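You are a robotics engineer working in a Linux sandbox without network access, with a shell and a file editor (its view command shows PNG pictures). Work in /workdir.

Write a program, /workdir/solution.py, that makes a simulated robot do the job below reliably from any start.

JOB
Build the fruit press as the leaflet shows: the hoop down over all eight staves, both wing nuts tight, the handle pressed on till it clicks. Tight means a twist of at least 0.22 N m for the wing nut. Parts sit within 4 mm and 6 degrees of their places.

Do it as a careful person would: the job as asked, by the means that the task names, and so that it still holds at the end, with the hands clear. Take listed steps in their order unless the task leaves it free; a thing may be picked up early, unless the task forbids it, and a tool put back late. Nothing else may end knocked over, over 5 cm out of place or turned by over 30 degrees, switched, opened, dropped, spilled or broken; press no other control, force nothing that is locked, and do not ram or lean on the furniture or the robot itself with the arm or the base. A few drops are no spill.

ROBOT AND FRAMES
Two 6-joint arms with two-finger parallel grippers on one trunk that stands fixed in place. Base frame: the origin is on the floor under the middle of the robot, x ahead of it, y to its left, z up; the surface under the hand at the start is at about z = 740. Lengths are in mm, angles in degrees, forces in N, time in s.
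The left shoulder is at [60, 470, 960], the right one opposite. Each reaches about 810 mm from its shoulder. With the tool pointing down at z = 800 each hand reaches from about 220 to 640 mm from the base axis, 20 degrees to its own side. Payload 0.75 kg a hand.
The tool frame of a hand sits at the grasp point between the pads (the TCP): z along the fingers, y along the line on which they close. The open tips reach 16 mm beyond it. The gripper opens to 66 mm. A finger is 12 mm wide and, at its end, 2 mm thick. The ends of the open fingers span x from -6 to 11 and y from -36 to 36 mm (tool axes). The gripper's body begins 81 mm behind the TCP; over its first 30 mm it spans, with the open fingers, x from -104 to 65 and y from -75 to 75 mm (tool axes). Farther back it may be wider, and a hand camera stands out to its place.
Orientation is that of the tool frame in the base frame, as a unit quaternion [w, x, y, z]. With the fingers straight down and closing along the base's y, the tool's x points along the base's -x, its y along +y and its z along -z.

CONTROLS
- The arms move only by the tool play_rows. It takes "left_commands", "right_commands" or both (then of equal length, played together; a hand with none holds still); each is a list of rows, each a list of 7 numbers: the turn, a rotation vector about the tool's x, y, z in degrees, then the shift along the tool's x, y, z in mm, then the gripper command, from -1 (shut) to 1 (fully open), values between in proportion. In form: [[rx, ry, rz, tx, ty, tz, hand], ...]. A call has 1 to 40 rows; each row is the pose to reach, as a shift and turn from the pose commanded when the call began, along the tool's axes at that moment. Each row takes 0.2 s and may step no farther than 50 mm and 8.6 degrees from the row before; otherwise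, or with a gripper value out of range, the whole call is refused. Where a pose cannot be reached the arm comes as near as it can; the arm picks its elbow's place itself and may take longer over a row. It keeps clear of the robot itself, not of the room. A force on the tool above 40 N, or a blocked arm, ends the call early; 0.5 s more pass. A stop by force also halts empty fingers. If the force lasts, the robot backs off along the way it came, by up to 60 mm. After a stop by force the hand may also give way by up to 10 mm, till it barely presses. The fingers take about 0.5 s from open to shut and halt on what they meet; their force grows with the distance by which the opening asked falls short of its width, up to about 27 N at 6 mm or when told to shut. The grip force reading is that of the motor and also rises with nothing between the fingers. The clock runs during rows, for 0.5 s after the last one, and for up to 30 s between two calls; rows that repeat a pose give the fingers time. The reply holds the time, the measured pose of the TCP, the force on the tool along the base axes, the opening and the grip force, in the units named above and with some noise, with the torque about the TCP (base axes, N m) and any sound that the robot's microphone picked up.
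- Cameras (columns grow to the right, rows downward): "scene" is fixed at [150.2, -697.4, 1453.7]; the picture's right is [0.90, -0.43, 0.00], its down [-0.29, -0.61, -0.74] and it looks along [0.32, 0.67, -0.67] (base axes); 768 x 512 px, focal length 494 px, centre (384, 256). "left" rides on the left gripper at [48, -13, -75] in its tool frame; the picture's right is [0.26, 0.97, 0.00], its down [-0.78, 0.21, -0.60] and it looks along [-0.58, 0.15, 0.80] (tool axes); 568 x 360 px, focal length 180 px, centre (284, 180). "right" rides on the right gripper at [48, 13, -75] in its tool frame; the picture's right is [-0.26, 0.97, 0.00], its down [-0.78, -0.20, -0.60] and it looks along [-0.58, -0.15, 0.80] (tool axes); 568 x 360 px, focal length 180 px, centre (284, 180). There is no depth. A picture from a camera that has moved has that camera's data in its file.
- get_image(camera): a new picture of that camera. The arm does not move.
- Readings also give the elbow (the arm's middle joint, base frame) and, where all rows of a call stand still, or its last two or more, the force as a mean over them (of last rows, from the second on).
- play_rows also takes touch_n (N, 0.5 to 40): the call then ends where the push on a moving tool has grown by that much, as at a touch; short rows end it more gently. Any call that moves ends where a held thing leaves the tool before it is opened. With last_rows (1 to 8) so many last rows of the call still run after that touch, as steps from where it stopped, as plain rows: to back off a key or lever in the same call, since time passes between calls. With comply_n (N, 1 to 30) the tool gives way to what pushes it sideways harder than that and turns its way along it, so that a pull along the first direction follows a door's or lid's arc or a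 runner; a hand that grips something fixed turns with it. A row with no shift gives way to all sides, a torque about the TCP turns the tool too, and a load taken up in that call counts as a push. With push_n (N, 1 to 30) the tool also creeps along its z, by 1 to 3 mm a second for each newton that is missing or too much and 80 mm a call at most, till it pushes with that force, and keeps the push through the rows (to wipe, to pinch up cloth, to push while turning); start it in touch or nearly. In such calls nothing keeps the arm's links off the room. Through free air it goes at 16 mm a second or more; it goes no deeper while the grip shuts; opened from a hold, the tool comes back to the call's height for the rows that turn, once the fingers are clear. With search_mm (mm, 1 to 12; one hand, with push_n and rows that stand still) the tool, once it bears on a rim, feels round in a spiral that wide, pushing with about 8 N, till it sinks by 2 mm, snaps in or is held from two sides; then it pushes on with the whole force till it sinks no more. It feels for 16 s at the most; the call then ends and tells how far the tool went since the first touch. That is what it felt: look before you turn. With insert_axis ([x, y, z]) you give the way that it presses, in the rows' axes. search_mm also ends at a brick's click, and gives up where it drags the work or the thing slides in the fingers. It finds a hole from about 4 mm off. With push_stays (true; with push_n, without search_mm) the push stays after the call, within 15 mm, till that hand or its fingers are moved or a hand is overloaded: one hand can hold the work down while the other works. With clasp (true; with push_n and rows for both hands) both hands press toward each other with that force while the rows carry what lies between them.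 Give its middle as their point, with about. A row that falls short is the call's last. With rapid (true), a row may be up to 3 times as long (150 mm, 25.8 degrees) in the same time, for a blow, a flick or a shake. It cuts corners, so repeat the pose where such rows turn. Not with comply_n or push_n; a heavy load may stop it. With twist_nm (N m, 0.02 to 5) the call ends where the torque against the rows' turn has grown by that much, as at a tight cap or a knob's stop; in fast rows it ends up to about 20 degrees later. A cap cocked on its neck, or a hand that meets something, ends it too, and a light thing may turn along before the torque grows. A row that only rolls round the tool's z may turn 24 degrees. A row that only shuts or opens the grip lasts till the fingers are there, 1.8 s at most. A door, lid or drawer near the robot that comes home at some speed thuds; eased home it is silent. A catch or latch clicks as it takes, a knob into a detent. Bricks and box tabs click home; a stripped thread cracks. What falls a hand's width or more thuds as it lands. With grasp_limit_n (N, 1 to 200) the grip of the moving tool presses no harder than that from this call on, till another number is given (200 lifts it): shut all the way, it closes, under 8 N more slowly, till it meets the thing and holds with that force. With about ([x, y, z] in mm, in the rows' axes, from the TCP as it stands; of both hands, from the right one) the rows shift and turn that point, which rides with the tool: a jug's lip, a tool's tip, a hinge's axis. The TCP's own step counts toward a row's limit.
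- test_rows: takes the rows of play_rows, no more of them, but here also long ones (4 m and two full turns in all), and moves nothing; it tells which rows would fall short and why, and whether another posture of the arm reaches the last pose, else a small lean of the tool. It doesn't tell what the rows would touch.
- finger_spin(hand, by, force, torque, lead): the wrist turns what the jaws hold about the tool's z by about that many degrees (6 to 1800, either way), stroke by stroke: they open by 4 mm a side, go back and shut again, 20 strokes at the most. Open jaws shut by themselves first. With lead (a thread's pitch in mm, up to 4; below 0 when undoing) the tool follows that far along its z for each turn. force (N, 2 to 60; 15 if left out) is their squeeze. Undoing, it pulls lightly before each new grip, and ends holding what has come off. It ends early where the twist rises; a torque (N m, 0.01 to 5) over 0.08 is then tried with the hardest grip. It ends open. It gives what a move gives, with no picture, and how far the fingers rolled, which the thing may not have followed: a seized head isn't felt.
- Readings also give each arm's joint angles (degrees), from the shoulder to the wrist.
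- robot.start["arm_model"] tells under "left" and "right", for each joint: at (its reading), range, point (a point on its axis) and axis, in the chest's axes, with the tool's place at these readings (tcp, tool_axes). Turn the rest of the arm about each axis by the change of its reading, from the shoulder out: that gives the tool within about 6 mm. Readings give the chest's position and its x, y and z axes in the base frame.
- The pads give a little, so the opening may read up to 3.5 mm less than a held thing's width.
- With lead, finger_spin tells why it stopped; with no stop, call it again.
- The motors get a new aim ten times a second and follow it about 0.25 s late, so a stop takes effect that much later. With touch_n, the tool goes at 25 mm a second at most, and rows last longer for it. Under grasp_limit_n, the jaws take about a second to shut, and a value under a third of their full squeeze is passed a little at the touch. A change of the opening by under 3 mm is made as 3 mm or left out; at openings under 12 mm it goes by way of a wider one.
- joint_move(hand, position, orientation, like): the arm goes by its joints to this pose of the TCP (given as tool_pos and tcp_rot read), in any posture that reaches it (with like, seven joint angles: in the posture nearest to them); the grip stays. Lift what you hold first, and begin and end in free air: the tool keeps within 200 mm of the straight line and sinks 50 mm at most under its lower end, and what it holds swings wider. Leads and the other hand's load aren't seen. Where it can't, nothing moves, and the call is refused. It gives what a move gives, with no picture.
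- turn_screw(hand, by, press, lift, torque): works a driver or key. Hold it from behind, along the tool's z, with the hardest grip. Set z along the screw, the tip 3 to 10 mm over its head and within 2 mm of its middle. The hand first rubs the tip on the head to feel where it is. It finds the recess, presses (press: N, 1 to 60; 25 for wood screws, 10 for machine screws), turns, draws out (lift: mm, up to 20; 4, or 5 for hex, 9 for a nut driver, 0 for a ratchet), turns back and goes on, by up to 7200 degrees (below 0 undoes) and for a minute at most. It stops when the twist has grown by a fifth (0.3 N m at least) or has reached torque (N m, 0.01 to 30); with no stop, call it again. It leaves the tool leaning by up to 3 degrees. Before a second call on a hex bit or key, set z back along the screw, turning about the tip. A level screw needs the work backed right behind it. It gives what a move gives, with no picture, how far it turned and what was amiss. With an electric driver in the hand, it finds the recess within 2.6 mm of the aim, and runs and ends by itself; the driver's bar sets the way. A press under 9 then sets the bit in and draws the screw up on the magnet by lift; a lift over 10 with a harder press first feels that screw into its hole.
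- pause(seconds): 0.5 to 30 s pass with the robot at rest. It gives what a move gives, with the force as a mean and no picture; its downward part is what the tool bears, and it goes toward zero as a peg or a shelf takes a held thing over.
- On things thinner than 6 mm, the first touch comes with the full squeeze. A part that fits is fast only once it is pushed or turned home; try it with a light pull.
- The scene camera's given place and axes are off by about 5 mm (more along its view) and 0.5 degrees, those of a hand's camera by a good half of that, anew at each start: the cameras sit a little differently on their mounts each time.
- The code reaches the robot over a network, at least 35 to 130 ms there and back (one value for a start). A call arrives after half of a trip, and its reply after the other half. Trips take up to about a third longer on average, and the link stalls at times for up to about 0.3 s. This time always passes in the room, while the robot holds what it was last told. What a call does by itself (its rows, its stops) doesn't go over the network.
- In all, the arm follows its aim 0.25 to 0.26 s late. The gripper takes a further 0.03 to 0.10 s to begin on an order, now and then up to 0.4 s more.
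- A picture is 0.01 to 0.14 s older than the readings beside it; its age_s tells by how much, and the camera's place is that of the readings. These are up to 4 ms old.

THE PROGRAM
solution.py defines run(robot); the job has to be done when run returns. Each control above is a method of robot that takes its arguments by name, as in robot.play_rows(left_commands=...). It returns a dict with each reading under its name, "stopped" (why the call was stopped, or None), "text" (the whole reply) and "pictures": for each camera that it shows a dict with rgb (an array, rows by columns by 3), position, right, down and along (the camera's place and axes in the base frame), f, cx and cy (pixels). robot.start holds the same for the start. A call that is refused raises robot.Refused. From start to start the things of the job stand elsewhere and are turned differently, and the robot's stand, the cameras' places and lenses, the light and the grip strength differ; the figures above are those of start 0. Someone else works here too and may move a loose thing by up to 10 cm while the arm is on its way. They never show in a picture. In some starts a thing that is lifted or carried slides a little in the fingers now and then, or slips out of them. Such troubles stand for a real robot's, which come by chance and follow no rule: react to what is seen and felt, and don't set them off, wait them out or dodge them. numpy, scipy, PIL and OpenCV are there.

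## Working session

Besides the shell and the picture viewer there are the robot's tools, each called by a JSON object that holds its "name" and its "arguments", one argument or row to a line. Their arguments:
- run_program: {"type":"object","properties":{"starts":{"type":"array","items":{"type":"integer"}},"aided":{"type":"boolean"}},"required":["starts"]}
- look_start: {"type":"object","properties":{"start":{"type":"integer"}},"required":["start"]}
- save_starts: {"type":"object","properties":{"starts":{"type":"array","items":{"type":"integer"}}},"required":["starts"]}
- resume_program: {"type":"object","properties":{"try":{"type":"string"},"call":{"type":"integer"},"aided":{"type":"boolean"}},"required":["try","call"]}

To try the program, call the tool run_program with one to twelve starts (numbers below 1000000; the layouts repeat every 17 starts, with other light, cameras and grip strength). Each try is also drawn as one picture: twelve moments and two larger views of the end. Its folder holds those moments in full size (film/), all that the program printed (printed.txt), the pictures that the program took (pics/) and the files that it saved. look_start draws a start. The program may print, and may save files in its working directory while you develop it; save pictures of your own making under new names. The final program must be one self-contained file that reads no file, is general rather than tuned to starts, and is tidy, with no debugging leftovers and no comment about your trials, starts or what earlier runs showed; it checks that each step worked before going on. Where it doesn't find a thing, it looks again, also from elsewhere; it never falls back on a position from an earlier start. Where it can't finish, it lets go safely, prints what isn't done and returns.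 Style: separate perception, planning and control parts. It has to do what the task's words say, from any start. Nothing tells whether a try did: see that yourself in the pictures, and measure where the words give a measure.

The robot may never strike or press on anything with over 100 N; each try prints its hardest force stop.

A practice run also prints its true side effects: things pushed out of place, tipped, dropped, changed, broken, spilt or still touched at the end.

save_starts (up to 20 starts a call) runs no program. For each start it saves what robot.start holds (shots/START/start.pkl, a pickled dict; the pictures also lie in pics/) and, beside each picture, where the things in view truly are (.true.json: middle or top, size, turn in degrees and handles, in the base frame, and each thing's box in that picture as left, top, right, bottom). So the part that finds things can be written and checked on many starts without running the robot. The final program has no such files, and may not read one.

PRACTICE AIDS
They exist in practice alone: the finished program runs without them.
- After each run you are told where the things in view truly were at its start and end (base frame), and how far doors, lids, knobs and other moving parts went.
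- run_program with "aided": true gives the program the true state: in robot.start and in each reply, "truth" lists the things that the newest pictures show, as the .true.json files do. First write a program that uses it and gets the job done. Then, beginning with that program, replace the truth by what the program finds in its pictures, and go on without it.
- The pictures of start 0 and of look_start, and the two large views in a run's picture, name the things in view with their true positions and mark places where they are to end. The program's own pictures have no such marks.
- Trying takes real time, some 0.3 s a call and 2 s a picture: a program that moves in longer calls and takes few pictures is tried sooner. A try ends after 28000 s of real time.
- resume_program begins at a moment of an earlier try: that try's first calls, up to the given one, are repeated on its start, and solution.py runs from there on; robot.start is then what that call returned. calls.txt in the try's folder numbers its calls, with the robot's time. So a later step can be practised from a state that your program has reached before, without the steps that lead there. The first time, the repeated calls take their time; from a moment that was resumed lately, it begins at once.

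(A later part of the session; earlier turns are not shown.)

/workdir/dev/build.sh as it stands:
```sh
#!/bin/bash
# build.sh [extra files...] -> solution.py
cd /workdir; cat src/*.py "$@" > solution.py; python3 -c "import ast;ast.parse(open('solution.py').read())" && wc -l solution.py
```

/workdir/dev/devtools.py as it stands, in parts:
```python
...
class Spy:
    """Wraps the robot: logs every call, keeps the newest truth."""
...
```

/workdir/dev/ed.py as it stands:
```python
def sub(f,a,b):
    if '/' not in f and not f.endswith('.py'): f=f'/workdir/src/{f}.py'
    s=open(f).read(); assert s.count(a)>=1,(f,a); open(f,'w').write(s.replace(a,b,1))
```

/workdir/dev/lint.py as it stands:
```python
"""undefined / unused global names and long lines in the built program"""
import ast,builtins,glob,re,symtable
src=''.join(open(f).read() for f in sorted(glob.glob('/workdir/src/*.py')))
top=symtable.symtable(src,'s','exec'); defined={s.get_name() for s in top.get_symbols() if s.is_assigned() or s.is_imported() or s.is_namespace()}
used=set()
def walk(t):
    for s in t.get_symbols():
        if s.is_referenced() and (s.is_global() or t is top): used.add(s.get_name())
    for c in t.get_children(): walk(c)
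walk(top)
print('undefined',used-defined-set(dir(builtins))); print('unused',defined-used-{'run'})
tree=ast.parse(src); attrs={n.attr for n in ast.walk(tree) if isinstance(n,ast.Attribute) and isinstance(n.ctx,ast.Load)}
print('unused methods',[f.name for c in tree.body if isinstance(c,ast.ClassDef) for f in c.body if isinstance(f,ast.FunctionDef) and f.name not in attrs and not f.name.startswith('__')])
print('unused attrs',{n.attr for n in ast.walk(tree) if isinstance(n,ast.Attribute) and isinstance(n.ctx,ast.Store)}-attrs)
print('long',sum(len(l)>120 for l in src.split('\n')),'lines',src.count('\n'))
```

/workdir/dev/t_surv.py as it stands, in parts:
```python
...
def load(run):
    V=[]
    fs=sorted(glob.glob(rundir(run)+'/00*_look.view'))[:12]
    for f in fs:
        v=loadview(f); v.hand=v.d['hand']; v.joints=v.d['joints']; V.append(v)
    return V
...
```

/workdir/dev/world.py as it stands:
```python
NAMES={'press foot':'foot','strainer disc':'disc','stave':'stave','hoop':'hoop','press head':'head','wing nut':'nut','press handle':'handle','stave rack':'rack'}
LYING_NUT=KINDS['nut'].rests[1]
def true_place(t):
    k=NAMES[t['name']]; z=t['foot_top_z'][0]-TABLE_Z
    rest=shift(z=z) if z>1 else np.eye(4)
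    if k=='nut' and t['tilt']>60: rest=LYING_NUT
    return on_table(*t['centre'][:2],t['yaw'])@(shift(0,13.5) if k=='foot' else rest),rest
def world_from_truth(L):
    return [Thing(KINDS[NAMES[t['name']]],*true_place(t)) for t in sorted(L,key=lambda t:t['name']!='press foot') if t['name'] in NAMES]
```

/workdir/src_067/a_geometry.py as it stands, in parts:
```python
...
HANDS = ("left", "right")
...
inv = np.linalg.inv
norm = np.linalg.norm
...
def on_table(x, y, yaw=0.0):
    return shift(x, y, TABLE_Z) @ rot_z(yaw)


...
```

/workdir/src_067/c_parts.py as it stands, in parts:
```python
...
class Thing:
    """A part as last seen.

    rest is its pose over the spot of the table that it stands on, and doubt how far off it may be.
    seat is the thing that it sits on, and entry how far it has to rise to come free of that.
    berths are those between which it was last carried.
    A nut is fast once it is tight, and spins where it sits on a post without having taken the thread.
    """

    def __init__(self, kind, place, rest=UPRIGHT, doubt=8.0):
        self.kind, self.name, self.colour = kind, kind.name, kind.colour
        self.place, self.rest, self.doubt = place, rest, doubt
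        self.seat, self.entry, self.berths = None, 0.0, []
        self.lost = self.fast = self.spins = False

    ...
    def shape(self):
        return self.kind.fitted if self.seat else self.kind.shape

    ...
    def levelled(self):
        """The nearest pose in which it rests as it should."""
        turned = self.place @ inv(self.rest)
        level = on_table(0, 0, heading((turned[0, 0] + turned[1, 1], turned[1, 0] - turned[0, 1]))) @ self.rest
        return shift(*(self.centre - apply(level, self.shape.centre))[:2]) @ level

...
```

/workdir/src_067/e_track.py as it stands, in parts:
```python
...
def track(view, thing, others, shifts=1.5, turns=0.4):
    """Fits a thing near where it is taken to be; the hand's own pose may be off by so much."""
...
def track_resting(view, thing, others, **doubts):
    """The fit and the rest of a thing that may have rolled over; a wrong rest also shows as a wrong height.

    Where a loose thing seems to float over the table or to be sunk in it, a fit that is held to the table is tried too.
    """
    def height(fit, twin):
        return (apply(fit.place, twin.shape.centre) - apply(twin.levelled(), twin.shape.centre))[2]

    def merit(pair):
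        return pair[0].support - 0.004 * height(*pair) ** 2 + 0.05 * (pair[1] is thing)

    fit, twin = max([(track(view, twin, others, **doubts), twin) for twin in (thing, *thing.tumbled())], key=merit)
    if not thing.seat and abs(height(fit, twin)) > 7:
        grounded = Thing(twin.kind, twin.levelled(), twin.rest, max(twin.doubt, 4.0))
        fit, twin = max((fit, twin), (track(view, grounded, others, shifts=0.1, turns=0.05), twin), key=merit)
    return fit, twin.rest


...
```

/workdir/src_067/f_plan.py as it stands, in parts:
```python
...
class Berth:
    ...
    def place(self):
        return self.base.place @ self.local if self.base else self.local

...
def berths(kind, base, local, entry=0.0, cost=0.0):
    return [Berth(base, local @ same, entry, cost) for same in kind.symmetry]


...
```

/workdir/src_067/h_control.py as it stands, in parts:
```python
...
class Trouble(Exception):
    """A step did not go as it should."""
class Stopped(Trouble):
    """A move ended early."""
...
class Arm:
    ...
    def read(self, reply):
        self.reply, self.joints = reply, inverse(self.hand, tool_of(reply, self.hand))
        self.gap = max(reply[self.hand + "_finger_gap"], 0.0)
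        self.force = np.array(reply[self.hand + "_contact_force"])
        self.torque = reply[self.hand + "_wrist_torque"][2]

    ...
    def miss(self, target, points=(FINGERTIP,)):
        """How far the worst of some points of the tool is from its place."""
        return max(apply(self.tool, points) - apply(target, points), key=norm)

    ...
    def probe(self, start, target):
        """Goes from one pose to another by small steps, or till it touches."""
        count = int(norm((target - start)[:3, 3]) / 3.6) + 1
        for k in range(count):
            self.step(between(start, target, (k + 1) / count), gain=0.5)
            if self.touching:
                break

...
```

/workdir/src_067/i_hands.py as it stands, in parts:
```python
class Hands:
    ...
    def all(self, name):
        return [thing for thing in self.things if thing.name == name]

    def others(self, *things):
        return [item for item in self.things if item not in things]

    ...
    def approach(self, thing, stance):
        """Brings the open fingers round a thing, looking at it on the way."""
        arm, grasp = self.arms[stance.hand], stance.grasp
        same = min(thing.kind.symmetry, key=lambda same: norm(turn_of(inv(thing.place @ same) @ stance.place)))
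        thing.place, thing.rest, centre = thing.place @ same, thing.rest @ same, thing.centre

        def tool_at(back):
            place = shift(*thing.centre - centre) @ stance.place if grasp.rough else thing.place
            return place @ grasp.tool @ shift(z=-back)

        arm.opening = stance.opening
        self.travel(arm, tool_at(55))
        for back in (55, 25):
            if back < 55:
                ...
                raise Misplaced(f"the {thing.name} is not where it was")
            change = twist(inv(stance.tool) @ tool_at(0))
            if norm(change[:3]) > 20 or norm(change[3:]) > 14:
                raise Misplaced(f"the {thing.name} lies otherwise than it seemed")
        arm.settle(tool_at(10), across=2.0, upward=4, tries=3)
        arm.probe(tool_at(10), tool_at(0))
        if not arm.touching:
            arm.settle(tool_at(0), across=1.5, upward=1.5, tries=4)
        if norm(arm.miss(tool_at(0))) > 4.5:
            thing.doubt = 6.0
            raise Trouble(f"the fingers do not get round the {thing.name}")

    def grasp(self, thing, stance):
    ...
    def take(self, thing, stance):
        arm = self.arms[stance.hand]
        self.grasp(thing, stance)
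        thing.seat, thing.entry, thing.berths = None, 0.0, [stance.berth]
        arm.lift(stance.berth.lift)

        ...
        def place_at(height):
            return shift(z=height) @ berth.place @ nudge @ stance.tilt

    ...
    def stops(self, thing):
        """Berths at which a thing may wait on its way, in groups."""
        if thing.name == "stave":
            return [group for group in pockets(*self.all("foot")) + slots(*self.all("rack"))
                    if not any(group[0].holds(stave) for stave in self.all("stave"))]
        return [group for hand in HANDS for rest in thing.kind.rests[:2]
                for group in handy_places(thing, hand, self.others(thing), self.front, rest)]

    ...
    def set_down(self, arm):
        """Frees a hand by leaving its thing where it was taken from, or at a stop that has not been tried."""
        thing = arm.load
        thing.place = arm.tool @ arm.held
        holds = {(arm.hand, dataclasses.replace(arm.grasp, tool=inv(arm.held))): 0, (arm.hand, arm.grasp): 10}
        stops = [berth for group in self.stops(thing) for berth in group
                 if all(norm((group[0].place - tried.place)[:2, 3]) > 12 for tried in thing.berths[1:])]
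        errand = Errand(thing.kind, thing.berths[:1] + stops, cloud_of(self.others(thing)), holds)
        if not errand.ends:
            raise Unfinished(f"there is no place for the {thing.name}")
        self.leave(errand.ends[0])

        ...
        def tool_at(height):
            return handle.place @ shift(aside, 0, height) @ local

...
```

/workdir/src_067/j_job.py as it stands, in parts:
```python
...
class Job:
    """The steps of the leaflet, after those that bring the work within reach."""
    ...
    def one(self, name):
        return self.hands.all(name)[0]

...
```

{"name": "run_program", "arguments": {
  "starts": [109,110,111,112,113,114,115,116,117,118,119,120],
  "aided": false
}}

```text
start 109: the program ran to its end; ended at 1632 s after 1125 calls; force stops 0; side effects: none; picture: runs/067_start109/film.png
truly, at the start (base frame, mm): press foot middle [494.0, -58.0, 845.0], turned -85.0 degrees; strainer disc middle [408.0, -269.0, 753.0], turned 130.0 degrees; stave middle [483.0, 240.0, 802.0], turned -89.0 degrees; stave middle [533.0, 241.0, 802.0], turned -89.0 degrees; stave middle [583.0, 242.0, 802.0], turned -89.0 degrees; stave middle [633.0, 243.0, 802.0], turned -89.0 degrees; stave middle [484.0, 170.0, 802.0], turned -89.0 degrees; stave middle [534.0, 171.0, 802.0], turned -89.0 degrees; stave middle [584.0, 172.0, 802.0], turned -89.0 degrees; stave middle [634.0, 173.0, 802.0], turned -89.0 degrees; hoop middle [419.0, -459.0, 749.0], turned 48.0 degrees; press head middle [626.0, -346.0, 800.0], turned 112.0 degrees; wing nut middle [419.0, 134.0, 749.0], turned 27.0 degrees; wing nut middle [692.0, -129.0, 749.0], turned 171.0 degrees; press handle middle [377.0, 241.0, 751.0], turned 48.0 degrees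; stave rack middle [559.0, 207.0, 753.0], turned -89.0 degrees
truly, at the end (base frame, mm): press foot middle [357.0, -3.0, 845.0], turned -77.0 degrees; strainer disc middle [368.0, -1.0, 803.0], turned -67.0 degrees; stave middle [324.0, 29.0, 840.0], turned 58.0 degrees; stave middle [341.0, -47.0, 840.0], turned -32.0 degrees; stave middle [383.0, -53.0, 840.0], turned -167.0 degrees; stave middle [399.0, 47.0, 840.0], turned 148.0 degrees; stave middle [417.0, -29.0, 840.0], turned -123.0 degrees; stave middle [317.0, -13.0, 840.0], turned -77.0 degrees; stave middle [424.0, 12.0, 840.0], turned -77.0 degrees; hoop middle [370.0, 0.0, 885.0], turned -50.0 degrees; press head middle [370.0, 1.0, 935.0], turned 103.0 degrees; wing nut middle [348.0, 97.0, 950.0], turned -71.0 degrees; wing nut middle [393.0, -97.0, 950.0], turned -110.0 degrees; press handle middle [370.0, 1.0, 993.0], turned -77.0 degrees
Trying again: the nut lies otherwise than it seemed.
Trying again: the fingers did not get the nut.
The press is built.

start 110: the program ran to its end; ended at 1675 s after 1271 calls; force stops 0; side effects: none; picture: runs/067_start110/film.png
truly, at the start (base frame, mm): press foot middle [441.0, -72.0, 845.0], turned -170.0 degrees; strainer disc middle [300.0, -268.0, 753.0], turned -74.0 degrees; stave middle [449.0, 194.0, 802.0], turned -102.0 degrees; stave middle [498.0, 184.0, 802.0], turned -102.0 degrees; stave middle [547.0, 173.0, 802.0], turned -102.0 degrees; stave middle [596.0, 163.0, 802.0], turned -102.0 degrees; stave middle [435.0, 126.0, 802.0], turned -102.0 degrees; stave middle [484.0, 115.0, 802.0], turned -102.0 degrees; stave middle [532.0, 105.0, 802.0], turned -102.0 degrees; stave middle [581.0, 94.0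, 802.0], turned -102.0 degrees; hoop middle [304.0, -428.0, 749.0], turned -92.0 degrees; press head middle [534.0, -422.0, 800.0], turned -75.0 degrees; wing nut middle [271.0, -166.0, 749.0], turned 10.0 degrees; wing nut middle [265.0, -65.0, 749.0], turned 60.0 degrees; press handle middle [334.0, 163.0, 751.0], turned -16.0 degrees; stave rack middle [515.0, 144.0, 753.0], turned -102.0 degrees
truly, at the end (base frame, mm): press foot middle [368.0, -12.0, 845.0], turned 122.0 degrees; strainer disc middle [358.0, -17.0, 803.0], turned -35.0 degrees; stave middle [303.0, -7.0, 840.0], turned -103.0 degrees; stave middle [345.0, -72.0, 840.0], turned -13.0 degrees; stave middle [311.0, -49.0, 840.0], turned -57.0 degrees; stave middle [368.0, 34.0, 840.0], turned -13.0 degrees; stave middle [411.0, -31.0, 840.0], turned -103.0 degrees; stave middle [403.0, 11.0, 840.0], turned -58.0 degrees; stave middle [386.0, -66.0, 840.0], turned -148.0 degrees; hoop middle [357.0, -17.0, 885.0], turned 69.0 degrees; press head middle [357.0, -18.0, 935.0], turned -58.0 degrees; wing nut middle [411.0, -103.0, 950.0], turned 156.0 degrees; press handle middle [357.0, -18.0, 993.0], turned -57.0 degrees
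Trying again: the nut lies otherwise than it seemed.
Trying again: stopped in row 2 (left hand): the held thing left the tool; the commanded pose is now the measured one.
Trying again: stopped in row 1 (left hand): the held thing left the tool; the commanded pose is now the measured one.
The press is built.

start 111: the program ran to its end; ended at 1474 s after 1060 calls; force stops 0; side effects: none; picture: runs/067_start111/film.png
truly, at the start (base frame, mm): press foot middle [495.0, -51.0, 845.0], turned -94.0 degrees; strainer disc middle [344.0, -240.0, 753.0], turned -87.0 degrees; stave middle [450.0, 195.0, 802.0], turned -90.0 degrees; stave middle [500.0, 195.0, 802.0], turned -90.0 degrees; stave middle [550.0, 195.0, 802.0], turned -90.0 degrees; stave middle [600.0, 195.0, 802.0], turned -90.0 degrees; stave middle [450.0, 125.0, 802.0], turned -90.0 degrees; stave middle [500.0, 125.0, 802.0], turned -90.0 degrees; stave middle [550.0, 125.0, 802.0], turned -90.0 degrees; stave middle [600.0, 125.0, 802.0], turned -90.0 degrees; hoop middle [389.0, -432.0, 749.0], turned -134.0 degrees; press head middle [628.0, -310.0, 800.0], turned -25.0 degrees; wing nut middle [310.0, 56.0, 749.0], turned 160.0 degrees; wing nut middle [344.0, -135.0, 749.0], turned 90.0 degrees; press handle middle [570.0, 267.0, 751.0], turned 104.0 degrees; stave rack middle [525.0, 160.0, 753.0], turned -90.0 degrees
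truly, at the end (base frame, mm): press foot middle [352.0, -16.0, 845.0], turned -86.0 degrees; strainer disc middle [363.0, -15.0, 803.0], turned 60.0 degrees; stave middle [324.0, 21.0, 840.0], turned -132.0 degrees; stave middle [402.0, 26.0, 840.0], turned 138.0 degrees; stave middle [361.0, 40.0, 840.0], turned 3.0 degrees; stave middle [311.0, -19.0, 840.0], turned -87.0 degrees; stave middle [329.0, -56.0, 840.0], turned -42.0 degrees; stave middle [406.0, -51.0, 840.0], turned 49.0 degrees; stave middle [420.0, -12.0, 840.0], turned -86.0 degrees; stave middle [368.0, -70.0, 840.0], turned -176.0 degrees; hoop middle [364.0, -14.0, 885.0], turned 119.0 degrees; press head middle [366.0, -16.0, 935.0], turned -86.0 degrees; wing nut middle [359.0, 85.0, 950.0], turned 116.0 degrees; wing nut middle [372.0, -115.0, 950.0], turned 20.0 degrees; press handle middle [366.0, -16.0, 993.0], turned 94.0 degrees
Trying again: the nut lies otherwise than it seemed.
The press is built.

start 112: the program ran to its end; ended at 1474 s after 1112 calls; force stops 0; side effects: none; picture: runs/067_start112/film.png
truly, at the start (base frame, mm): press foot middle [486.0, -39.0, 845.0], turned -87.0 degrees; strainer disc middle [293.0, -161.0, 753.0], turned 17.0 degrees; stave middle [446.0, 212.0, 802.0], turned -67.0 degrees; stave middle [492.0, 231.0, 802.0], turned -67.0 degrees; stave middle [538.0, 251.0, 802.0], turned -67.0 degrees; stave middle [584.0, 271.0, 802.0], turned -67.0 degrees; stave middle [474.0, 147.0, 802.0], turned -67.0 degrees; stave middle [520.0, 167.0, 802.0], turned -67.0 degrees; stave middle [566.0, 187.0, 802.0], turned -67.0 degrees; stave middle [612.0, 206.0, 802.0], turned -67.0 degrees; hoop middle [340.0, -330.0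, 749.0], turned 92.0 degrees; press head middle [602.0, -334.0, 800.0], turned -118.0 degrees; wing nut middle [273.0, -30.0, 749.0], turned 48.0 degrees; wing nut middle [402.0, 375.0, 749.0], turned 133.0 degrees; press handle middle [304.0, 302.0, 751.0], turned -100.0 degrees; stave rack middle [529.0, 209.0, 753.0], turned -67.0 degrees
truly, at the end (base frame, mm): press foot middle [337.0, -15.0, 845.0], turned -82.0 degrees; strainer disc middle [352.0, -12.0, 803.0], turned -162.0 degrees; stave middle [306.0, 20.0, 840.0], turned 54.0 degrees; stave middle [383.0, 31.0, 840.0], turned -37.0 degrees; stave middle [296.0, -21.0, 840.0], turned -81.0 degrees; stave middle [318.0, -57.0, 840.0], turned -37.0 degrees; stave middle [342.0, 41.0, 840.0], turned 8.0 degrees; stave middle [405.0, -5.0, 840.0], turned -82.0 degrees; stave middle [358.0, -67.0, 840.0], turned -172.0 degrees; hoop middle [351.0, -11.0, 885.0], turned -176.0 degrees; press head middle [351.0, -12.0, 935.0], turned -82.0 degrees; wing nut middle [365.0, -112.0, 950.0], turned -139.0 degrees; wing nut middle [336.0, 86.0, 950.0], turned -153.0 degrees; press handle middle [351.0, -12.0, 993.0], turned 99.0 degrees
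Trying again: the hoop is not where it was.
The press is built.

start 113: the program ran to its end; ended at 1484 s after 1143 calls; force stops 0; side effects: none; picture: runs/067_start113/film.png
truly, at the start (base frame, mm): press foot middle [544.0, -20.0, 845.0], turned 37.0 degrees; strainer disc middle [302.0, -157.0, 753.0], turned -63.0 degrees; stave middle [404.0, 245.0, 802.0], turned -88.0 degrees; stave middle [454.0, 247.0, 802.0], turned -88.0 degrees; stave middle [504.0, 249.0, 802.0], turned -88.0 degrees; stave middle [554.0, 252.0, 802.0], turned -88.0 degrees; stave middle [407.0, 175.0, 802.0], turned -88.0 degrees; stave middle [457.0, 177.0, 802.0], turned -88.0 degrees; stave middle [507.0, 180.0, 802.0], turned -88.0 degrees; stave middle [557.0, 182.0, 802.0], turned -88.0 degrees; hoop middle [354.0, -373.0, 749.0], turned -129.0 degrees; press head middle [538.0, -387.0, 800.0], turned 87.0 degrees; wing nut middle [321.0, 47.0, 749.0], turned -112.0 degrees; wing nut middle [298.0, 280.0, 749.0], turned -67.0 degrees; press handle middle [550.0, 337.0, 751.0], turned 116.0 degrees; stave rack middle [481.0, 213.0, 753.0], turned -88.0 degrees
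truly, at the end (base frame, mm): press foot middle [341.0, -38.0, 845.0], turned -43.0 degrees; strainer disc middle [351.0, -29.0, 803.0], turned -128.0 degrees; stave middle [349.0, 27.0, 840.0], turned 2.0 degrees; stave middle [405.0, -26.0, 840.0], turned 92.0 degrees; stave middle [311.0, 10.0, 840.0], turned 47.0 degrees; stave middle [313.0, -68.0, 840.0], turned -43.0 degrees; stave middle [296.0, -30.0, 840.0], turned 92.0 degrees; stave middle [352.0, -83.0, 840.0], turned 2.0 degrees; stave middle [389.0, 12.0, 840.0], turned -43.0 degrees; stave middle [390.0, -66.0, 840.0], turned -133.0 degrees; hoop middle [350.0, -27.0, 885.0], turned 106.0 degrees; press head middle [352.0, -28.0, 935.0], turned 137.0 degrees; wing nut middle [423.0, -97.0, 950.0], turned 91.0 degrees; wing nut middle [278.0, 40.0, 950.0], turned 80.0 degrees; press handle middle [352.0, -28.0, 993.0], turned -42.0 degrees
Trying again: the nut lies otherwise than it seemed.
The press is built.

start 114: the program ran to its end; ended at 1607 s after 1287 calls; force stops 0; side effects: none; picture: runs/067_start114/film.png
truly, at the start (base frame, mm): press foot middle [581.0, -75.0, 845.0], turned 102.0 degrees; strainer disc middle [394.0, -127.0, 753.0], turned 3.0 degrees; stave middle [454.0, 187.0, 802.0], turned -93.0 degrees; stave middle [504.0, 185.0, 802.0], turned -93.0 degrees; stave middle [554.0, 182.0, 802.0], turned -93.0 degrees; stave middle [604.0, 180.0, 802.0], turned -93.0 degrees; stave middle [451.0, 117.0, 802.0], turned -93.0 degrees; stave middle [501.0, 115.0, 802.0], turned -93.0 degrees; stave middle [551.0, 112.0, 802.0], turned -93.0 degrees; stave middle [601.0, 110.0, 802.0], turned -93.0 degrees; hoop middle [384.0, -444.0, 749.0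], turned -100.0 degrees; press head middle [621.0, -409.0, 800.0], turned 83.0 degrees; wing nut middle [361.0, 129.0, 749.0], turned -153.0 degrees; wing nut middle [388.0, -29.0, 749.0], turned -20.0 degrees; press handle middle [547.0, 318.0, 751.0], turned 158.0 degrees; stave rack middle [528.0, 148.0, 753.0], turned -93.0 degrees
truly, at the end (base frame, mm): press foot middle [380.0, -31.0, 845.0], turned 83.0 degrees; strainer disc middle [369.0, -30.0, 803.0], turned -123.0 degrees; stave middle [333.0, 13.0, 840.0], turned -142.0 degrees; stave middle [373.0, 25.0, 840.0], turned -7.0 degrees; stave middle [422.0, -36.0, 840.0], turned -97.0 degrees; stave middle [411.0, 4.0, 840.0], turned -51.0 degrees; stave middle [324.0, -64.0, 840.0], turned -51.0 degrees; stave middle [312.0, -24.0, 840.0], turned -97.0 degrees; stave middle [361.0, -84.0, 840.0], turned 174.0 degrees; hoop middle [366.0, -28.0, 885.0], turned 137.0 degrees; press head middle [368.0, -30.0, 935.0], turned 83.0 degrees; wing nut middle [378.0, 69.0, 950.0], turned 62.0 degrees; wing nut middle [356.0, -129.0, 950.0], turned 30.0 degrees; press handle middle [368.0, -30.0, 993.0], turned -97.0 degrees
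Trying again: the nut lies otherwise than it seemed.
Trying again: the hoop does not sit as it should.
Trying again: the hoop does not sit as it should.
The press is built.

start 115: the program ran to its end; ended at 1642 s after 1226 calls; force stops 0; side effects: none; picture: runs/067_start115/film.png
truly, at the start (base frame, mm): press foot middle [565.0, -31.0, 845.0], turned -90.0 degrees; strainer disc middle [388.0, -223.0, 753.0], turned -101.0 degrees; stave middle [436.0, 231.0, 802.0], turned -98.0 degrees; stave middle [486.0, 224.0, 802.0], turned -98.0 degrees; stave middle [536.0, 217.0, 802.0], turned -98.0 degrees; stave middle [585.0, 210.0, 802.0], turned -98.0 degrees; stave middle [427.0, 162.0, 802.0], turned -98.0 degrees; stave middle [476.0, 155.0, 802.0], turned -98.0 degrees; stave middle [526.0, 148.0, 802.0], turned -98.0 degrees; stave middle [575.0, 141.0, 802.0], turned -98.0 degrees; hoop middle [402.0, -378.0, 749.0], turned 178.0 degrees; press head middle [647.0, -346.0, 800.0], turned -81.0 degrees; wing nut middle [302.0, -81.0, 749.0], turned -2.0 degrees; wing nut middle [315.0, 42.0, 749.0], turned 147.0 degrees; press handle middle [743.0, 227.0, 751.0], turned -88.0 degrees; stave rack middle [506.0, 186.0, 753.0], turned -98.0 degrees
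truly, at the end (base frame, mm): press foot middle [366.0, -2.0, 845.0], turned -79.0 degrees; strainer disc middle [379.0, -1.0, 803.0], turned 2.0 degrees; stave middle [334.0, 32.0, 840.0], turned 56.0 degrees; stave middle [425.0, -30.0, 840.0], turned -124.0 degrees; stave middle [369.0, 55.0, 840.0], turned 11.0 degrees; stave middle [326.0, -9.0, 840.0], turned -79.0 degrees; stave middle [410.0, 46.0, 840.0], turned 146.0 degrees; stave middle [349.0, -45.0, 840.0], turned -34.0 degrees; stave middle [433.0, 12.0, 840.0], turned -79.0 degrees; stave middle [390.0, -53.0, 840.0], turned -169.0 degrees; hoop middle [378.0, 0.0, 885.0], turned 82.0 degrees; press head middle [379.0, 2.0, 935.0], turned -79.0 degrees; wing nut middle [398.0, -97.0, 950.0], turned 65.0 degrees; wing nut middle [360.0, 99.0, 950.0], turned 65.0 degrees; press handle middle [379.0, 2.0, 993.0], turned -78.0 degrees
Trying again: stopped in row 6 (right hand): the held thing left the tool; the commanded pose is now the measured one.
The press is built.

start 116: the program ran to its end; ended at 1666 s after 1174 calls; force stops 0; side effects: none; picture: runs/067_start116/film.png
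truly, at the start (base frame, mm): press foot middle [521.0, -65.0, 845.0], turned 69.0 degrees; strainer disc middle [313.0, -75.0, 753.0], turned 17.0 degrees; stave middle [376.0, 246.0, 802.0], turned -89.0 degrees; stave middle [426.0, 246.0, 802.0], turned -89.0 degrees; stave middle [476.0, 247.0, 802.0], turned -89.0 degrees; stave middle [526.0, 248.0, 802.0], turned -89.0 degrees; stave middle [377.0, 176.0, 802.0], turned -89.0 degrees; stave middle [427.0, 176.0, 802.0], turned -89.0 degrees; stave middle [477.0, 177.0, 802.0], turned -89.0 degrees; stave middle [527.0, 178.0, 802.0], turned -89.0 degrees; hoop middle [316.0, -398.0, 749.0], turned -83.0 degrees; press head middle [599.0, -374.0, 800.0], turned 54.0 degrees; wing nut middle [296.0, 96.0, 749.0], turned 24.0 degrees; wing nut middle [291.0, -198.0, 749.0], turned -36.0 degrees; press handle middle [630.0, 187.0, 751.0], turned -24.0 degrees; stave rack middle [451.0, 212.0, 753.0], turned -89.0 degrees
truly, at the end (base frame, mm): press foot middle [383.0, -18.0, 845.0], turned 89.0 degrees; strainer disc middle [371.0, -18.0, 803.0], turned 101.0 degrees; stave middle [332.0, 21.0, 840.0], turned -136.0 degrees; stave middle [410.0, 20.0, 840.0], turned 134.0 degrees; stave middle [371.0, 37.0, 840.0], turned -2.0 degrees; stave middle [425.0, -19.0, 840.0], turned -91.0 degrees; stave middle [330.0, -55.0, 840.0], turned -46.0 degrees; stave middle [408.0, -58.0, 840.0], turned -136.0 degrees; stave middle [315.0, -17.0, 840.0], turned 89.0 degrees; stave middle [368.0, -73.0, 840.0], turned 179.0 degrees; hoop middle [371.0, -18.0, 885.0], turned 90.0 degrees; press head middle [371.0, -17.0, 935.0], turned 89.0 degrees; wing nut middle [372.0, 82.0, 950.0], turned -24.0 degrees;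 wing nut middle [368.0, -118.0, 950.0], turned -145.0 degrees; press handle middle [371.0, -17.0, 993.0], turned 88.0 degrees
Trying again: the nut is not where it was.
Trying again: the nut lies otherwise than it seemed.
Trying again: the nut lies otherwise than it seemed.
The press is built.

start 117: the program ran to its end; ended at 858 s after 581 calls; force stops 3, the hardest at 50 N; side effects: none; picture: runs/067_start117/film.png
truly, at the start (base frame, mm): press foot middle [586.0, -103.0, 845.0], turned -113.0 degrees; strainer disc middle [376.0, -228.0, 753.0], turned -89.0 degrees; stave middle [361.0, 199.0, 802.0], turned -84.0 degrees; stave middle [411.0, 204.0, 802.0], turned -84.0 degrees; stave middle [460.0, 210.0, 802.0], turned -84.0 degrees; stave middle [510.0, 215.0, 802.0], turned -84.0 degrees; stave middle [368.0, 130.0, 802.0], turned -84.0 degrees; stave middle [418.0, 135.0, 802.0], turned -84.0 degrees; stave middle [468.0, 140.0, 802.0], turned -84.0 degrees; stave middle [517.0, 145.0, 802.0], turned -84.0 degrees; hoop middle [339.0, -408.0, 749.0], turned -119.0 degrees; press head middle [559.0, -432.0, 800.0], turned -127.0 degrees; wing nut middle [326.0, -132.0, 749.0], turned -123.0 degrees; wing nut middle [384.0, 18.0, 749.0], turned -8.0 degrees; press handle middle [386.0, 359.0, 751.0], turned 107.0 degrees; stave rack middle [439.0, 172.0, 753.0], turned -84.0 degrees
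truly, at the end (base frame, mm): press foot middle [359.0, -56.0, 845.0], turned -77.0 degrees; strainer disc middle [414.0, -553.0, 762.0], turned 31.0 degrees; stave middle [361.0, 199.0, 802.0], turned -84.0 degrees; stave middle [411.0, 204.0, 802.0], turned -84.0 degrees; stave middle [460.0, 210.0, 802.0], turned -84.0 degrees; stave middle [510.0, 215.0, 802.0], turned -84.0 degrees; stave middle [368.0, 130.0, 802.0], turned -84.0 degrees; stave middle [418.0, 135.0, 802.0], turned -84.0 degrees; stave middle [468.0, 140.0, 802.0], turned -84.0 degrees; stave middle [517.0, 145.0, 802.0], turned -84.0 degrees; hoop middle [381.0, -452.0, 749.0], turned -117.0 degrees; press head middle [559.0, -432.0, 800.0], turned -127.0 degrees; wing nut middle [495.0, -310.0, 751.0], turned 71.0 degrees; wing nut middle [531.0, 328.0, 751.0], turned -107.0 degrees; press handle middle [386.0, 359.0, 751.0], turned 107.0 degrees
Trying again: stopped in row 2 (right hand): the force on the tool passed its limit at 44 N (the readings are from after the stop); the commanded pose is now the measured one.
Trying again: stopped in row 1 (right hand): the force on the tool passed its limit at 50 N (the readings are from after the stop); the commanded pose is now the measured one.
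Trying again: the fingers do not get round the disc.
Trying again: the fingers do not get round the disc.
Trying again: the fingers do not get round the disc.
Trying again: the fingers do not get round the disc.
Trying again: the fingers do not get round the disc.
Trying again: the fingers do not get round the disc.
Trying again: the fingers do not get round the disc.
Trying again: the fingers do not get round the disc.
Trying again: the fingers do not get round the disc.
Trying again: the fingers do not get round the disc.
Trying again: the fingers do not get round the disc.
Trying again: the fingers do not get round the disc.
Trying again: the disc is not where it was.
Trying again: the fingers do not get round the disc.
Stopped, because the disc could not be put in its place. Not done: the strainer disc, the staves, the hoop, the head, the wing nuts, the handle.

start 118: the program ran to its end; ended at 1381 s after 1046 calls; force stops 0; side effects: none; picture: runs/067_start118/film.png
truly, at the start (base frame, mm): press foot middle [510.0, -19.0, 845.0], turned -84.0 degrees; strainer disc middle [316.0, -222.0, 753.0], turned 69.0 degrees; stave middle [484.0, 289.0, 802.0], turned -96.0 degrees; stave middle [534.0, 285.0, 802.0], turned -96.0 degrees; stave middle [584.0, 280.0, 802.0], turned -96.0 degrees; stave middle [633.0, 275.0, 802.0], turned -96.0 degrees; stave middle [477.0, 220.0, 802.0], turned -96.0 degrees; stave middle [527.0, 215.0, 802.0], turned -96.0 degrees; stave middle [577.0, 210.0, 802.0], turned -96.0 degrees; stave middle [627.0, 205.0, 802.0], turned -96.0 degrees; hoop middle [375.0, -469.0, 749.0], turned 91.0 degrees; press head middle [568.0, -271.0, 800.0], turned 144.0 degrees; wing nut middle [318.0, -64.0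, 749.0], turned -77.0 degrees; wing nut middle [368.0, 79.0, 749.0], turned 92.0 degrees; press handle middle [368.0, 354.0, 751.0], turned 141.0 degrees; stave rack middle [555.0, 247.0, 753.0], turned -96.0 degrees
truly, at the end (base frame, mm): press foot middle [340.0, -6.0, 845.0], turned -54.0 degrees; strainer disc middle [349.0, 4.0, 803.0], turned -155.0 degrees; stave middle [360.0, 56.0, 840.0], turned -9.0 degrees; stave middle [405.0, -7.0, 840.0], turned 80.0 degrees; stave middle [396.0, 34.0, 840.0], turned -55.0 degrees; stave middle [306.0, -30.0, 840.0], turned 126.0 degrees; stave middle [297.0, 10.0, 840.0], turned -99.0 degrees; stave middle [341.0, -52.0, 840.0], turned -9.0 degrees; stave middle [319.0, 47.0, 840.0], turned 36.0 degrees; stave middle [383.0, -42.0, 840.0], turned -144.0 degrees; hoop middle [350.0, 3.0, 885.0], turned -29.0 degrees; press head middle [352.0, 2.0, 935.0], turned 126.0 degrees; wing nut middle [409.0, -79.0, 950.0], turned 174.0 degrees; wing nut middle [293.0, 83.0, 950.0], turned -87.0 degrees; press handle middle [352.0, 2.0, 993.0], turned -55.0 degrees
The press is built.

start 119: the program ran to its end; ended at 1564 s after 1084 calls; force stops 0; side effects: none; picture: runs/067_start119/film.png
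truly, at the start (base frame, mm): press foot middle [540.0, -41.0, 845.0], turned 98.0 degrees; strainer disc middle [303.0, -124.0, 753.0], turned -71.0 degrees; stave middle [486.0, 291.0, 802.0], turned -103.0 degrees; stave middle [535.0, 279.0, 802.0], turned -103.0 degrees; stave middle [583.0, 268.0, 802.0], turned -103.0 degrees; stave middle [632.0, 256.0, 802.0], turned -103.0 degrees; stave middle [470.0, 223.0, 802.0], turned -103.0 degrees; stave middle [518.0, 211.0, 802.0], turned -103.0 degrees; stave middle [567.0, 200.0, 802.0], turned -103.0 degrees; stave middle [615.0, 188.0, 802.0], turned -103.0 degrees; hoop middle [345.0, -319.0, 749.0], turned 178.0 degrees; press head middle [570.0, -291.0, 800.0], turned 32.0 degrees; wing nut middle [324.0, -25.0, 749.0], turned 119.0 degrees; wing nut middle [561.0, 119.0, 749.0], turned -157.0 degrees; press handle middle [329.0, 181.0, 751.0], turned 97.0 degrees; stave rack middle [551.0, 240.0, 753.0], turned -103.0 degrees
truly, at the end (base frame, mm): press foot middle [377.0, -7.0, 845.0], turned 92.0 degrees; strainer disc middle [363.0, -9.0, 803.0], turned 7.0 degrees; stave middle [324.0, 30.0, 840.0], turned 46.0 degrees; stave middle [326.0, -47.0, 840.0], turned -43.0 degrees; stave middle [419.0, -6.0, 840.0], turned -89.0 degrees; stave middle [402.0, 32.0, 840.0], turned 136.0 degrees; stave middle [309.0, -9.0, 840.0], turned -89.0 degrees; stave middle [365.0, -62.0, 840.0], turned -178.0 degrees; hoop middle [363.0, -7.0, 885.0], turned 40.0 degrees; press head middle [363.0, -7.0, 935.0], turned 92.0 degrees; wing nut middle [366.0, -108.0, 950.0], turned 38.0 degrees; wing nut middle [361.0, 92.0, 950.0], turned 43.0 degrees; press handle middle [363.0, -7.0, 993.0], turned -88.0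 degrees
Trying again: the fingers do not get round the nut.
The press is built.

start 120: the program ran to its end; ended at 1434 s after 1061 calls; force stops 0; side effects: none; picture: runs/067_start120/film.png
truly, at the start (base frame, mm): press foot middle [441.0, -8.0, 845.0], turned -79.0 degrees; strainer disc middle [626.0, -44.0, 753.0], turned -170.0 degrees; stave middle [401.0, 281.0, 802.0], turned -95.0 degrees; stave middle [451.0, 277.0, 802.0], turned -95.0 degrees; stave middle [501.0, 273.0, 802.0], turned -95.0 degrees; stave middle [551.0, 269.0, 802.0], turned -95.0 degrees; stave middle [395.0, 211.0, 802.0], turned -95.0 degrees; stave middle [445.0, 207.0, 802.0], turned -95.0 degrees; stave middle [495.0, 203.0, 802.0], turned -95.0 degrees; stave middle [545.0, 199.0, 802.0], turned -95.0 degrees; hoop middle [331.0, -312.0, 749.0], turned -159.0 degrees; press head middle [497.0, -313.0, 800.0], turned -92.0 degrees; wing nut middle [287.0, -131.0, 749.0], turned 90.0 degrees; wing nut middle [387.0, -182.0, 749.0], turned 74.0 degrees; press handle middle [509.0, 406.0, 751.0], turned 7.0 degrees; stave rack middle [473.0, 240.0, 753.0], turned -95.0 degrees
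truly, at the end (base frame, mm): press foot middle [348.0, 4.0, 845.0], turned -71.0 degrees; strainer disc middle [362.0, 9.0, 803.0], turned 137.0 degrees; stave middle [312.0, 32.0, 840.0], turned 64.0 degrees; stave middle [337.0, -41.0, 840.0], turned 154.0 degrees; stave middle [343.0, 60.0, 840.0], turned -161.0 degrees; stave middle [413.0, 26.0, 840.0], turned -71.0 degrees; stave middle [385.0, 57.0, 840.0], turned 154.0 degrees; stave middle [410.0, -16.0, 840.0], turned 64.0 degrees; stave middle [309.0, -9.0, 840.0], turned 109.0 degrees; stave middle [379.0, -44.0, 840.0], turned -162.0 degrees; hoop middle [360.0, 10.0, 885.0], turned 34.0 degrees; press head middle [361.0, 9.0, 935.0], turned -71.0 degrees; wing nut middle [329.0, 103.0, 950.0], turned 117.0 degrees; wing nut middle [393.0, -87.0, 950.0], turned 118.0 degrees; press handle middle [361.0, 9.0, 993.0], turned 109.0 degrees
Trying again: the handle does not sit as it should.
The press is built.
```

```bash
cd /workdir; cmp solution.py final_067.py && echo same; grep joint_move runs/067_start117/calls.txt | tr '\n' ';'; ls runs/067_start117/pics | grep png | sort -n | tr '\n' ' ' | sed 's/_left.png/l/g;s/_right.png/r/g' | cut -c1-900
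```

```text
same
1 1.7 s joint_move;2 3.4 s joint_move;147 217.6 s joint_move;186 259.1 s joint_move;303 392.1 s joint_move;323 419.2 s joint_move;000l 000r 000_scene.png 004l 007l 009l 012l 014l 016l 020r 022r 025r 027r 029r 032r 035r 037r 050r 054r 056r 060r 070r 074l 077l 089l 092l 093l 095l 105l 109r 111r 123r 127r 128r 131r 142r 145r 147r 160r 162r 163r 165r 170r 173r 174r 176r 184r 187r 189r 200r 203r 204r 206r 212r 214r 215r 217r 227r 230r 233r 246r 250r 251r 253r 260r 263r 265r 274r 276r 278r 280r 282r 285r 287r 289r 291r 293r 295r 297r 299r 301r 303r 305r 307r 309r 311r 313r 316r 318r 320r 322r 324r 326r 333r 337r 340r 354r 360l 363l 374l 376l 378l 380l 382l 384l 390l 394r 397r 406r 408r 410r 412r 414r 416r 418r 420r 422r 425r 427r 429r 431r 433r 439r 443l 446l 456l 458l 460l 462l 464l 466l 468l 470l 476l 480r 482r 488r 490r 497r 500r 507r 510r 517r 520r 528r 531r 539r 542r 550r 552r 559r 562r 569r 572r 578r 580r 587r 590r 597r 600r 605r 607r 609r 611r 613r 616r 618r 621r 
```

View /workdir/runs/067_start117/film.png

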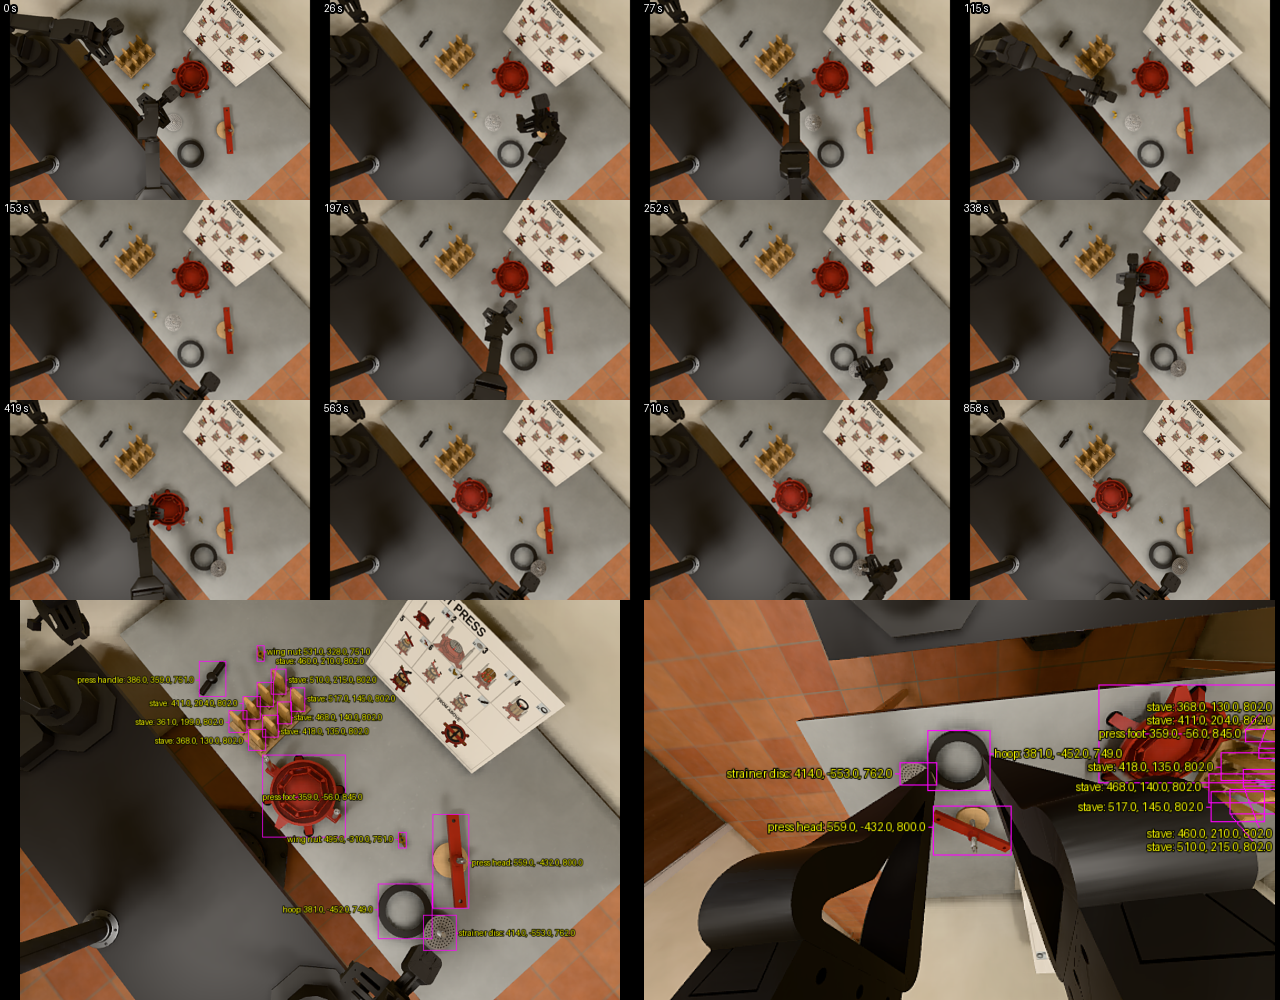

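```bash
cd /workdir; sed -n '/    def enter/,/    def stops/p' src/i_hands.py; sed -n '/    def lose/,/    def observe/p' src/i_hands.py; sed -n '/    def probe/,/^$/p;/    def miss/,/^$/p' src/h_control.py; sed -n '/^def nearby/,/^$/p' src/*.py
```

```text
    def enter(self, arm, stance, nudge):
        """Lowers the held thing till it stands or the base guides it; tells whether it got so far."""
        berth, lips = stance.berth, arm.load.kind.lips

        def place_at(height):
            return shift(z=height) @ berth.place @ nudge @ stance.tilt

        self.inspect(arm, place_at(berth.lift))
        if norm(twist(inv(arm.tool @ arm.held) @ place_at(berth.lift))) > 15:
            self.travel(arm, place_at(berth.lift) @ inv(arm.held))
        shown = False
        for height, across in ((9, 1.5), (4, 0.9)):
            shown |= self.aim(arm, berth)
            arm.settle(place_at(berth.entry + height) @ inv(arm.held), apply(arm.held, lips), across, 2.5, 4)
        if not shown:
            self.lose(berth.base)
            raise Misplaced(f"the {berth.base.name} is not where it was")
        if not berth.entry:
            arm.probe(place_at(4) @ inv(arm.held), place_at(-7) @ inv(arm.held))
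            return True
        arm.lower(place_at(berth.entry + 4) @ inv(arm.held), berth.entry + 5, apply(arm.held, lips))
        self.aim(arm, berth, (0.12, 1, 3))
        place = arm.tool @ arm.held
        misses, tilt = apply(place, lips) - apply(berth.place, lips), angle_between(place[:3, 2], berth.place[:3, 2])
        return misses[:, 2].max() < max(0.55 * berth.entry, 3.2) and norm(misses[:, :2], axis=1).max() < 5 and tilt < 14

    def leave(self, stance):
        """Sets the held thing down at a berth and lets go; if it does not go in, tries a little to one side."""
        arm, berth = self.arms[stance.hand], stance.berth
        thing = arm.load
        thing.berths.append(berth)
        wiggles = [rot_z(way * thing.kind.wiggle) for way in (1, -1) if thing.kind.wiggle]
        for nudge in [UPRIGHT, UPRIGHT, *wiggles, *(shift(*side[:2, 0] * 1.5) for side in turns(4))]:
            if self.enter(arm, stance, nudge):
                thing.put(berth.place, berth.base, berth.entry)
                arm.release(stance.opening)
                return self.check(arm, thing)
            arm.ease()
            arm.lift(max(20, berth.lift - (arm.tool @ arm.held - berth.place)[2, 3]))
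        raise Trouble(f"the {thing.name} does not go in")

    def check(self, arm, thing):
        """Makes sure by sight that a thing sits where it was left."""
        askew = []
        for view in itertools.chain([arm.look()], self.views_round(arm.hand, thing.centre)):
            if thing.seat:
                self.observe(view, thing.seat, arm)
            else:
                thing.doubt = max(thing.doubt, 4.0)
            fit, rest = track_resting(view, thing, nearby(thing, self.things), shifts=2.5, turns=2.0)
            if fit.shows(thing.kind.faint) and not thing.seat:
                thing.rest = rest
                self.relocate(thing, fit.place, 2.0)
                return self.relocate(thing, thing.levelled(), 2.0)
            if fit.shows(thing.kind.faint) and sits_alike(thing, fit.place):
                return None
            if fit.shows(thing.kind.faint + 0.1):
                askew.append(fit)
            if len(askew) > 1:
                break
        if askew:
            thing.put(max(askew, key=lambda fit: fit.support).place, None, thing.entry)
        thing.lost = not askew
        raise Trouble(f"the {thing.name} does not sit as it should")

    def stops(self, thing):
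    def lose(thing):
        """Notes that a thing has to be looked for, and all that it sits on."""
        while thing:
            thing.lost, thing = True, thing.seat

    def observe(self, view, thing, arm, **doubts):
    def miss(self, target, points=(FINGERTIP,)):
        """How far the worst of some points of the tool is from its place."""
        return max(apply(self.tool, points) - apply(target, points), key=norm)

    def probe(self, start, target):
        """Goes from one pose to another by small steps, or till it touches."""
        count = int(norm((target - start)[:3, 3]) / 3.6) + 1
        for k in range(count):
            self.step(between(start, target, (k + 1) / count), gain=0.5)
            if self.touching:
                break

def nearby(thing, things):
    return [(item.shape, item.place) for item in things if item is not thing and norm(item.centre - thing.centre) < 260]
```

```bash
cd /workdir/dev; cat > e_tmp.py <<'EOF'
from ed import sub
sub('e_track','''    Where a loose thing seems to float over the table or to be sunk in it, a fit that is held to the table is tried too.
''','''    Where a loose thing seems to be off the table's level, a fit on that level is preferred if it is nearly as good.
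''')
sub('e_track','''        grounded = Thing(twin.kind, twin.levelled(), twin.rest, max(twin.doubt, 4.0))
        fit, twin = max((fit, twin), (track(view, grounded, others, shifts=0.1, turns=0.05), twin), key=merit)
''','''        grounded = track(view, Thing(twin.kind, twin.levelled(), twin.rest, max(twin.doubt, 4.0)), others, 0.1, 0.05)
        fit = grounded if grounded.support > fit.support - 0.12 else fit
''')
sub('c_parts','''    berths are those between which it was last carried.
''','''    berths are those between which it was last carried, and balks counts how often the fingers stopped short of it.
''')
sub('c_parts','self.seat, self.entry, self.berths = None, 0.0, []','self.seat, self.entry, self.berths, self.balks = None, 0.0, [], 0')
sub('i_hands','''        """Brings the open fingers round a thing, looking at it on the way."""
''','''        """Brings the open fingers round a thing, looking at it on the way.

        Where they stop short of a loose thing again and again, it lies higher than it seems, and they may stay there.
        """
''')
sub('i_hands','''        if norm(arm.miss(tool_at(0))) > 4.5:
            thing.doubt = 6.0
            raise Trouble(f"the fingers do not get round the {thing.name}")
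''','''        if norm(arm.miss(tool_at(0))) > 4.5 + 3 * np.clip(thing.balks - 1, 0, 3):
            thing.doubt, thing.balks = 6.0, thing.balks + (not thing.seat)
            raise Trouble(f"the fingers do not get round the {thing.name}")
''')
sub('i_hands','thing.seat, thing.entry, thing.berths = None, 0.0, [stance.berth]','thing.seat, thing.entry, thing.berths, thing.balks = None, 0.0, [stance.berth], 0')
sub('i_hands','''            arm.probe(place_at(4) @ inv(arm.held), place_at(-7) @ inv(arm.held))
            return True
''','''            arm.probe(place_at(4) @ inv(arm.held), place_at(-7) @ inv(arm.held))
            if arm.miss(place_at(0) @ inv(arm.held))[2] > 9:
                raise Stopped(f"something lies under the {arm.load.name}")
            return True
''')
sub('i_hands','''        """Frees a hand by leaving its thing where it was taken from, or at a stop that has not been tried."""
        thing = arm.load
        thing.place = arm.tool @ arm.held
''','''        """Frees a hand by leaving its thing where it was taken from, or at a stop away from those that were tried.

        Where a stop on the table did not serve, a neighbour may have been moved there.
        """
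        thing = arm.load
        thing.place = arm.tool @ arm.held
        for tried, item in itertools.product(thing.berths[1:], self.others(thing)):
            near = norm((item.centre - tried.place[:3, 3])[:2]) < 100 + item.shape.radius + thing.shape.radius
            item.lost |= bool(near and not (tried.base or item.seat))
''')
sub('i_hands','''        stops = [berth for group in self.stops(thing) for berth in group
                 if all(norm((group[0].place - tried.place)[:2, 3]) > 12 for tried in thing.berths[1:])]
''','''        stops = [berth for group in self.stops(thing) for berth in group if all(
            norm((group[0].place - tried.place)[:2, 3]) > (12 if tried.base else 150) for tried in thing.berths[1:])]
''')
EOF
python3 e_tmp.py; ./build.sh; python3 lint.py; cat > from_state.py <<'EOF'


def run(robot):
    global JOB
    robot = Spy(robot)
    robot.start = dict(robot.start, pictures={h: robot.get_image(camera=h)["pictures"][h] for h in HANDS})
    JOB = job = Job(robot); H = job.hands
    def stale():
        hoop = job.one("hoop"); hoop.place = on_table(339, -408, 0)
    exec(open("/workdir/dev/steps.txt").read())
    job.run()
EOF
echo 'job.steps = [job.steps[0], job.steps[3]]' > steps.txt; cd ..; dev/build.sh dev/devtools.py dev/from_state.py; sed -n '95,112p' runs/067_start117/calls.txt | tr '\n' ';'
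```

```text
2415 solution.py
undefined set()
unused set()
unused methods []
unused attrs set()
long 0 lines 2415
2521 solution.py
95 160.5 s play_rows;96 161.2 s play_rows;97 162.0 s play_rows;98 162.8 s play_rows;99 163.6 s play_rows;100 164.3 s play_rows;101 166.0 s play_rows;102 167.2 s play_rows;103 168.1 s play_rows;104 169.1 s play_rows;105 169.2 s get_image;106 175.0 s play_rows;107 176.1 s play_rows;108 176.2 s get_image;109 176.3 s get_image;110 177.5 s play_rows;111 178.3 s play_rows;112 178.3 s get_image;
```

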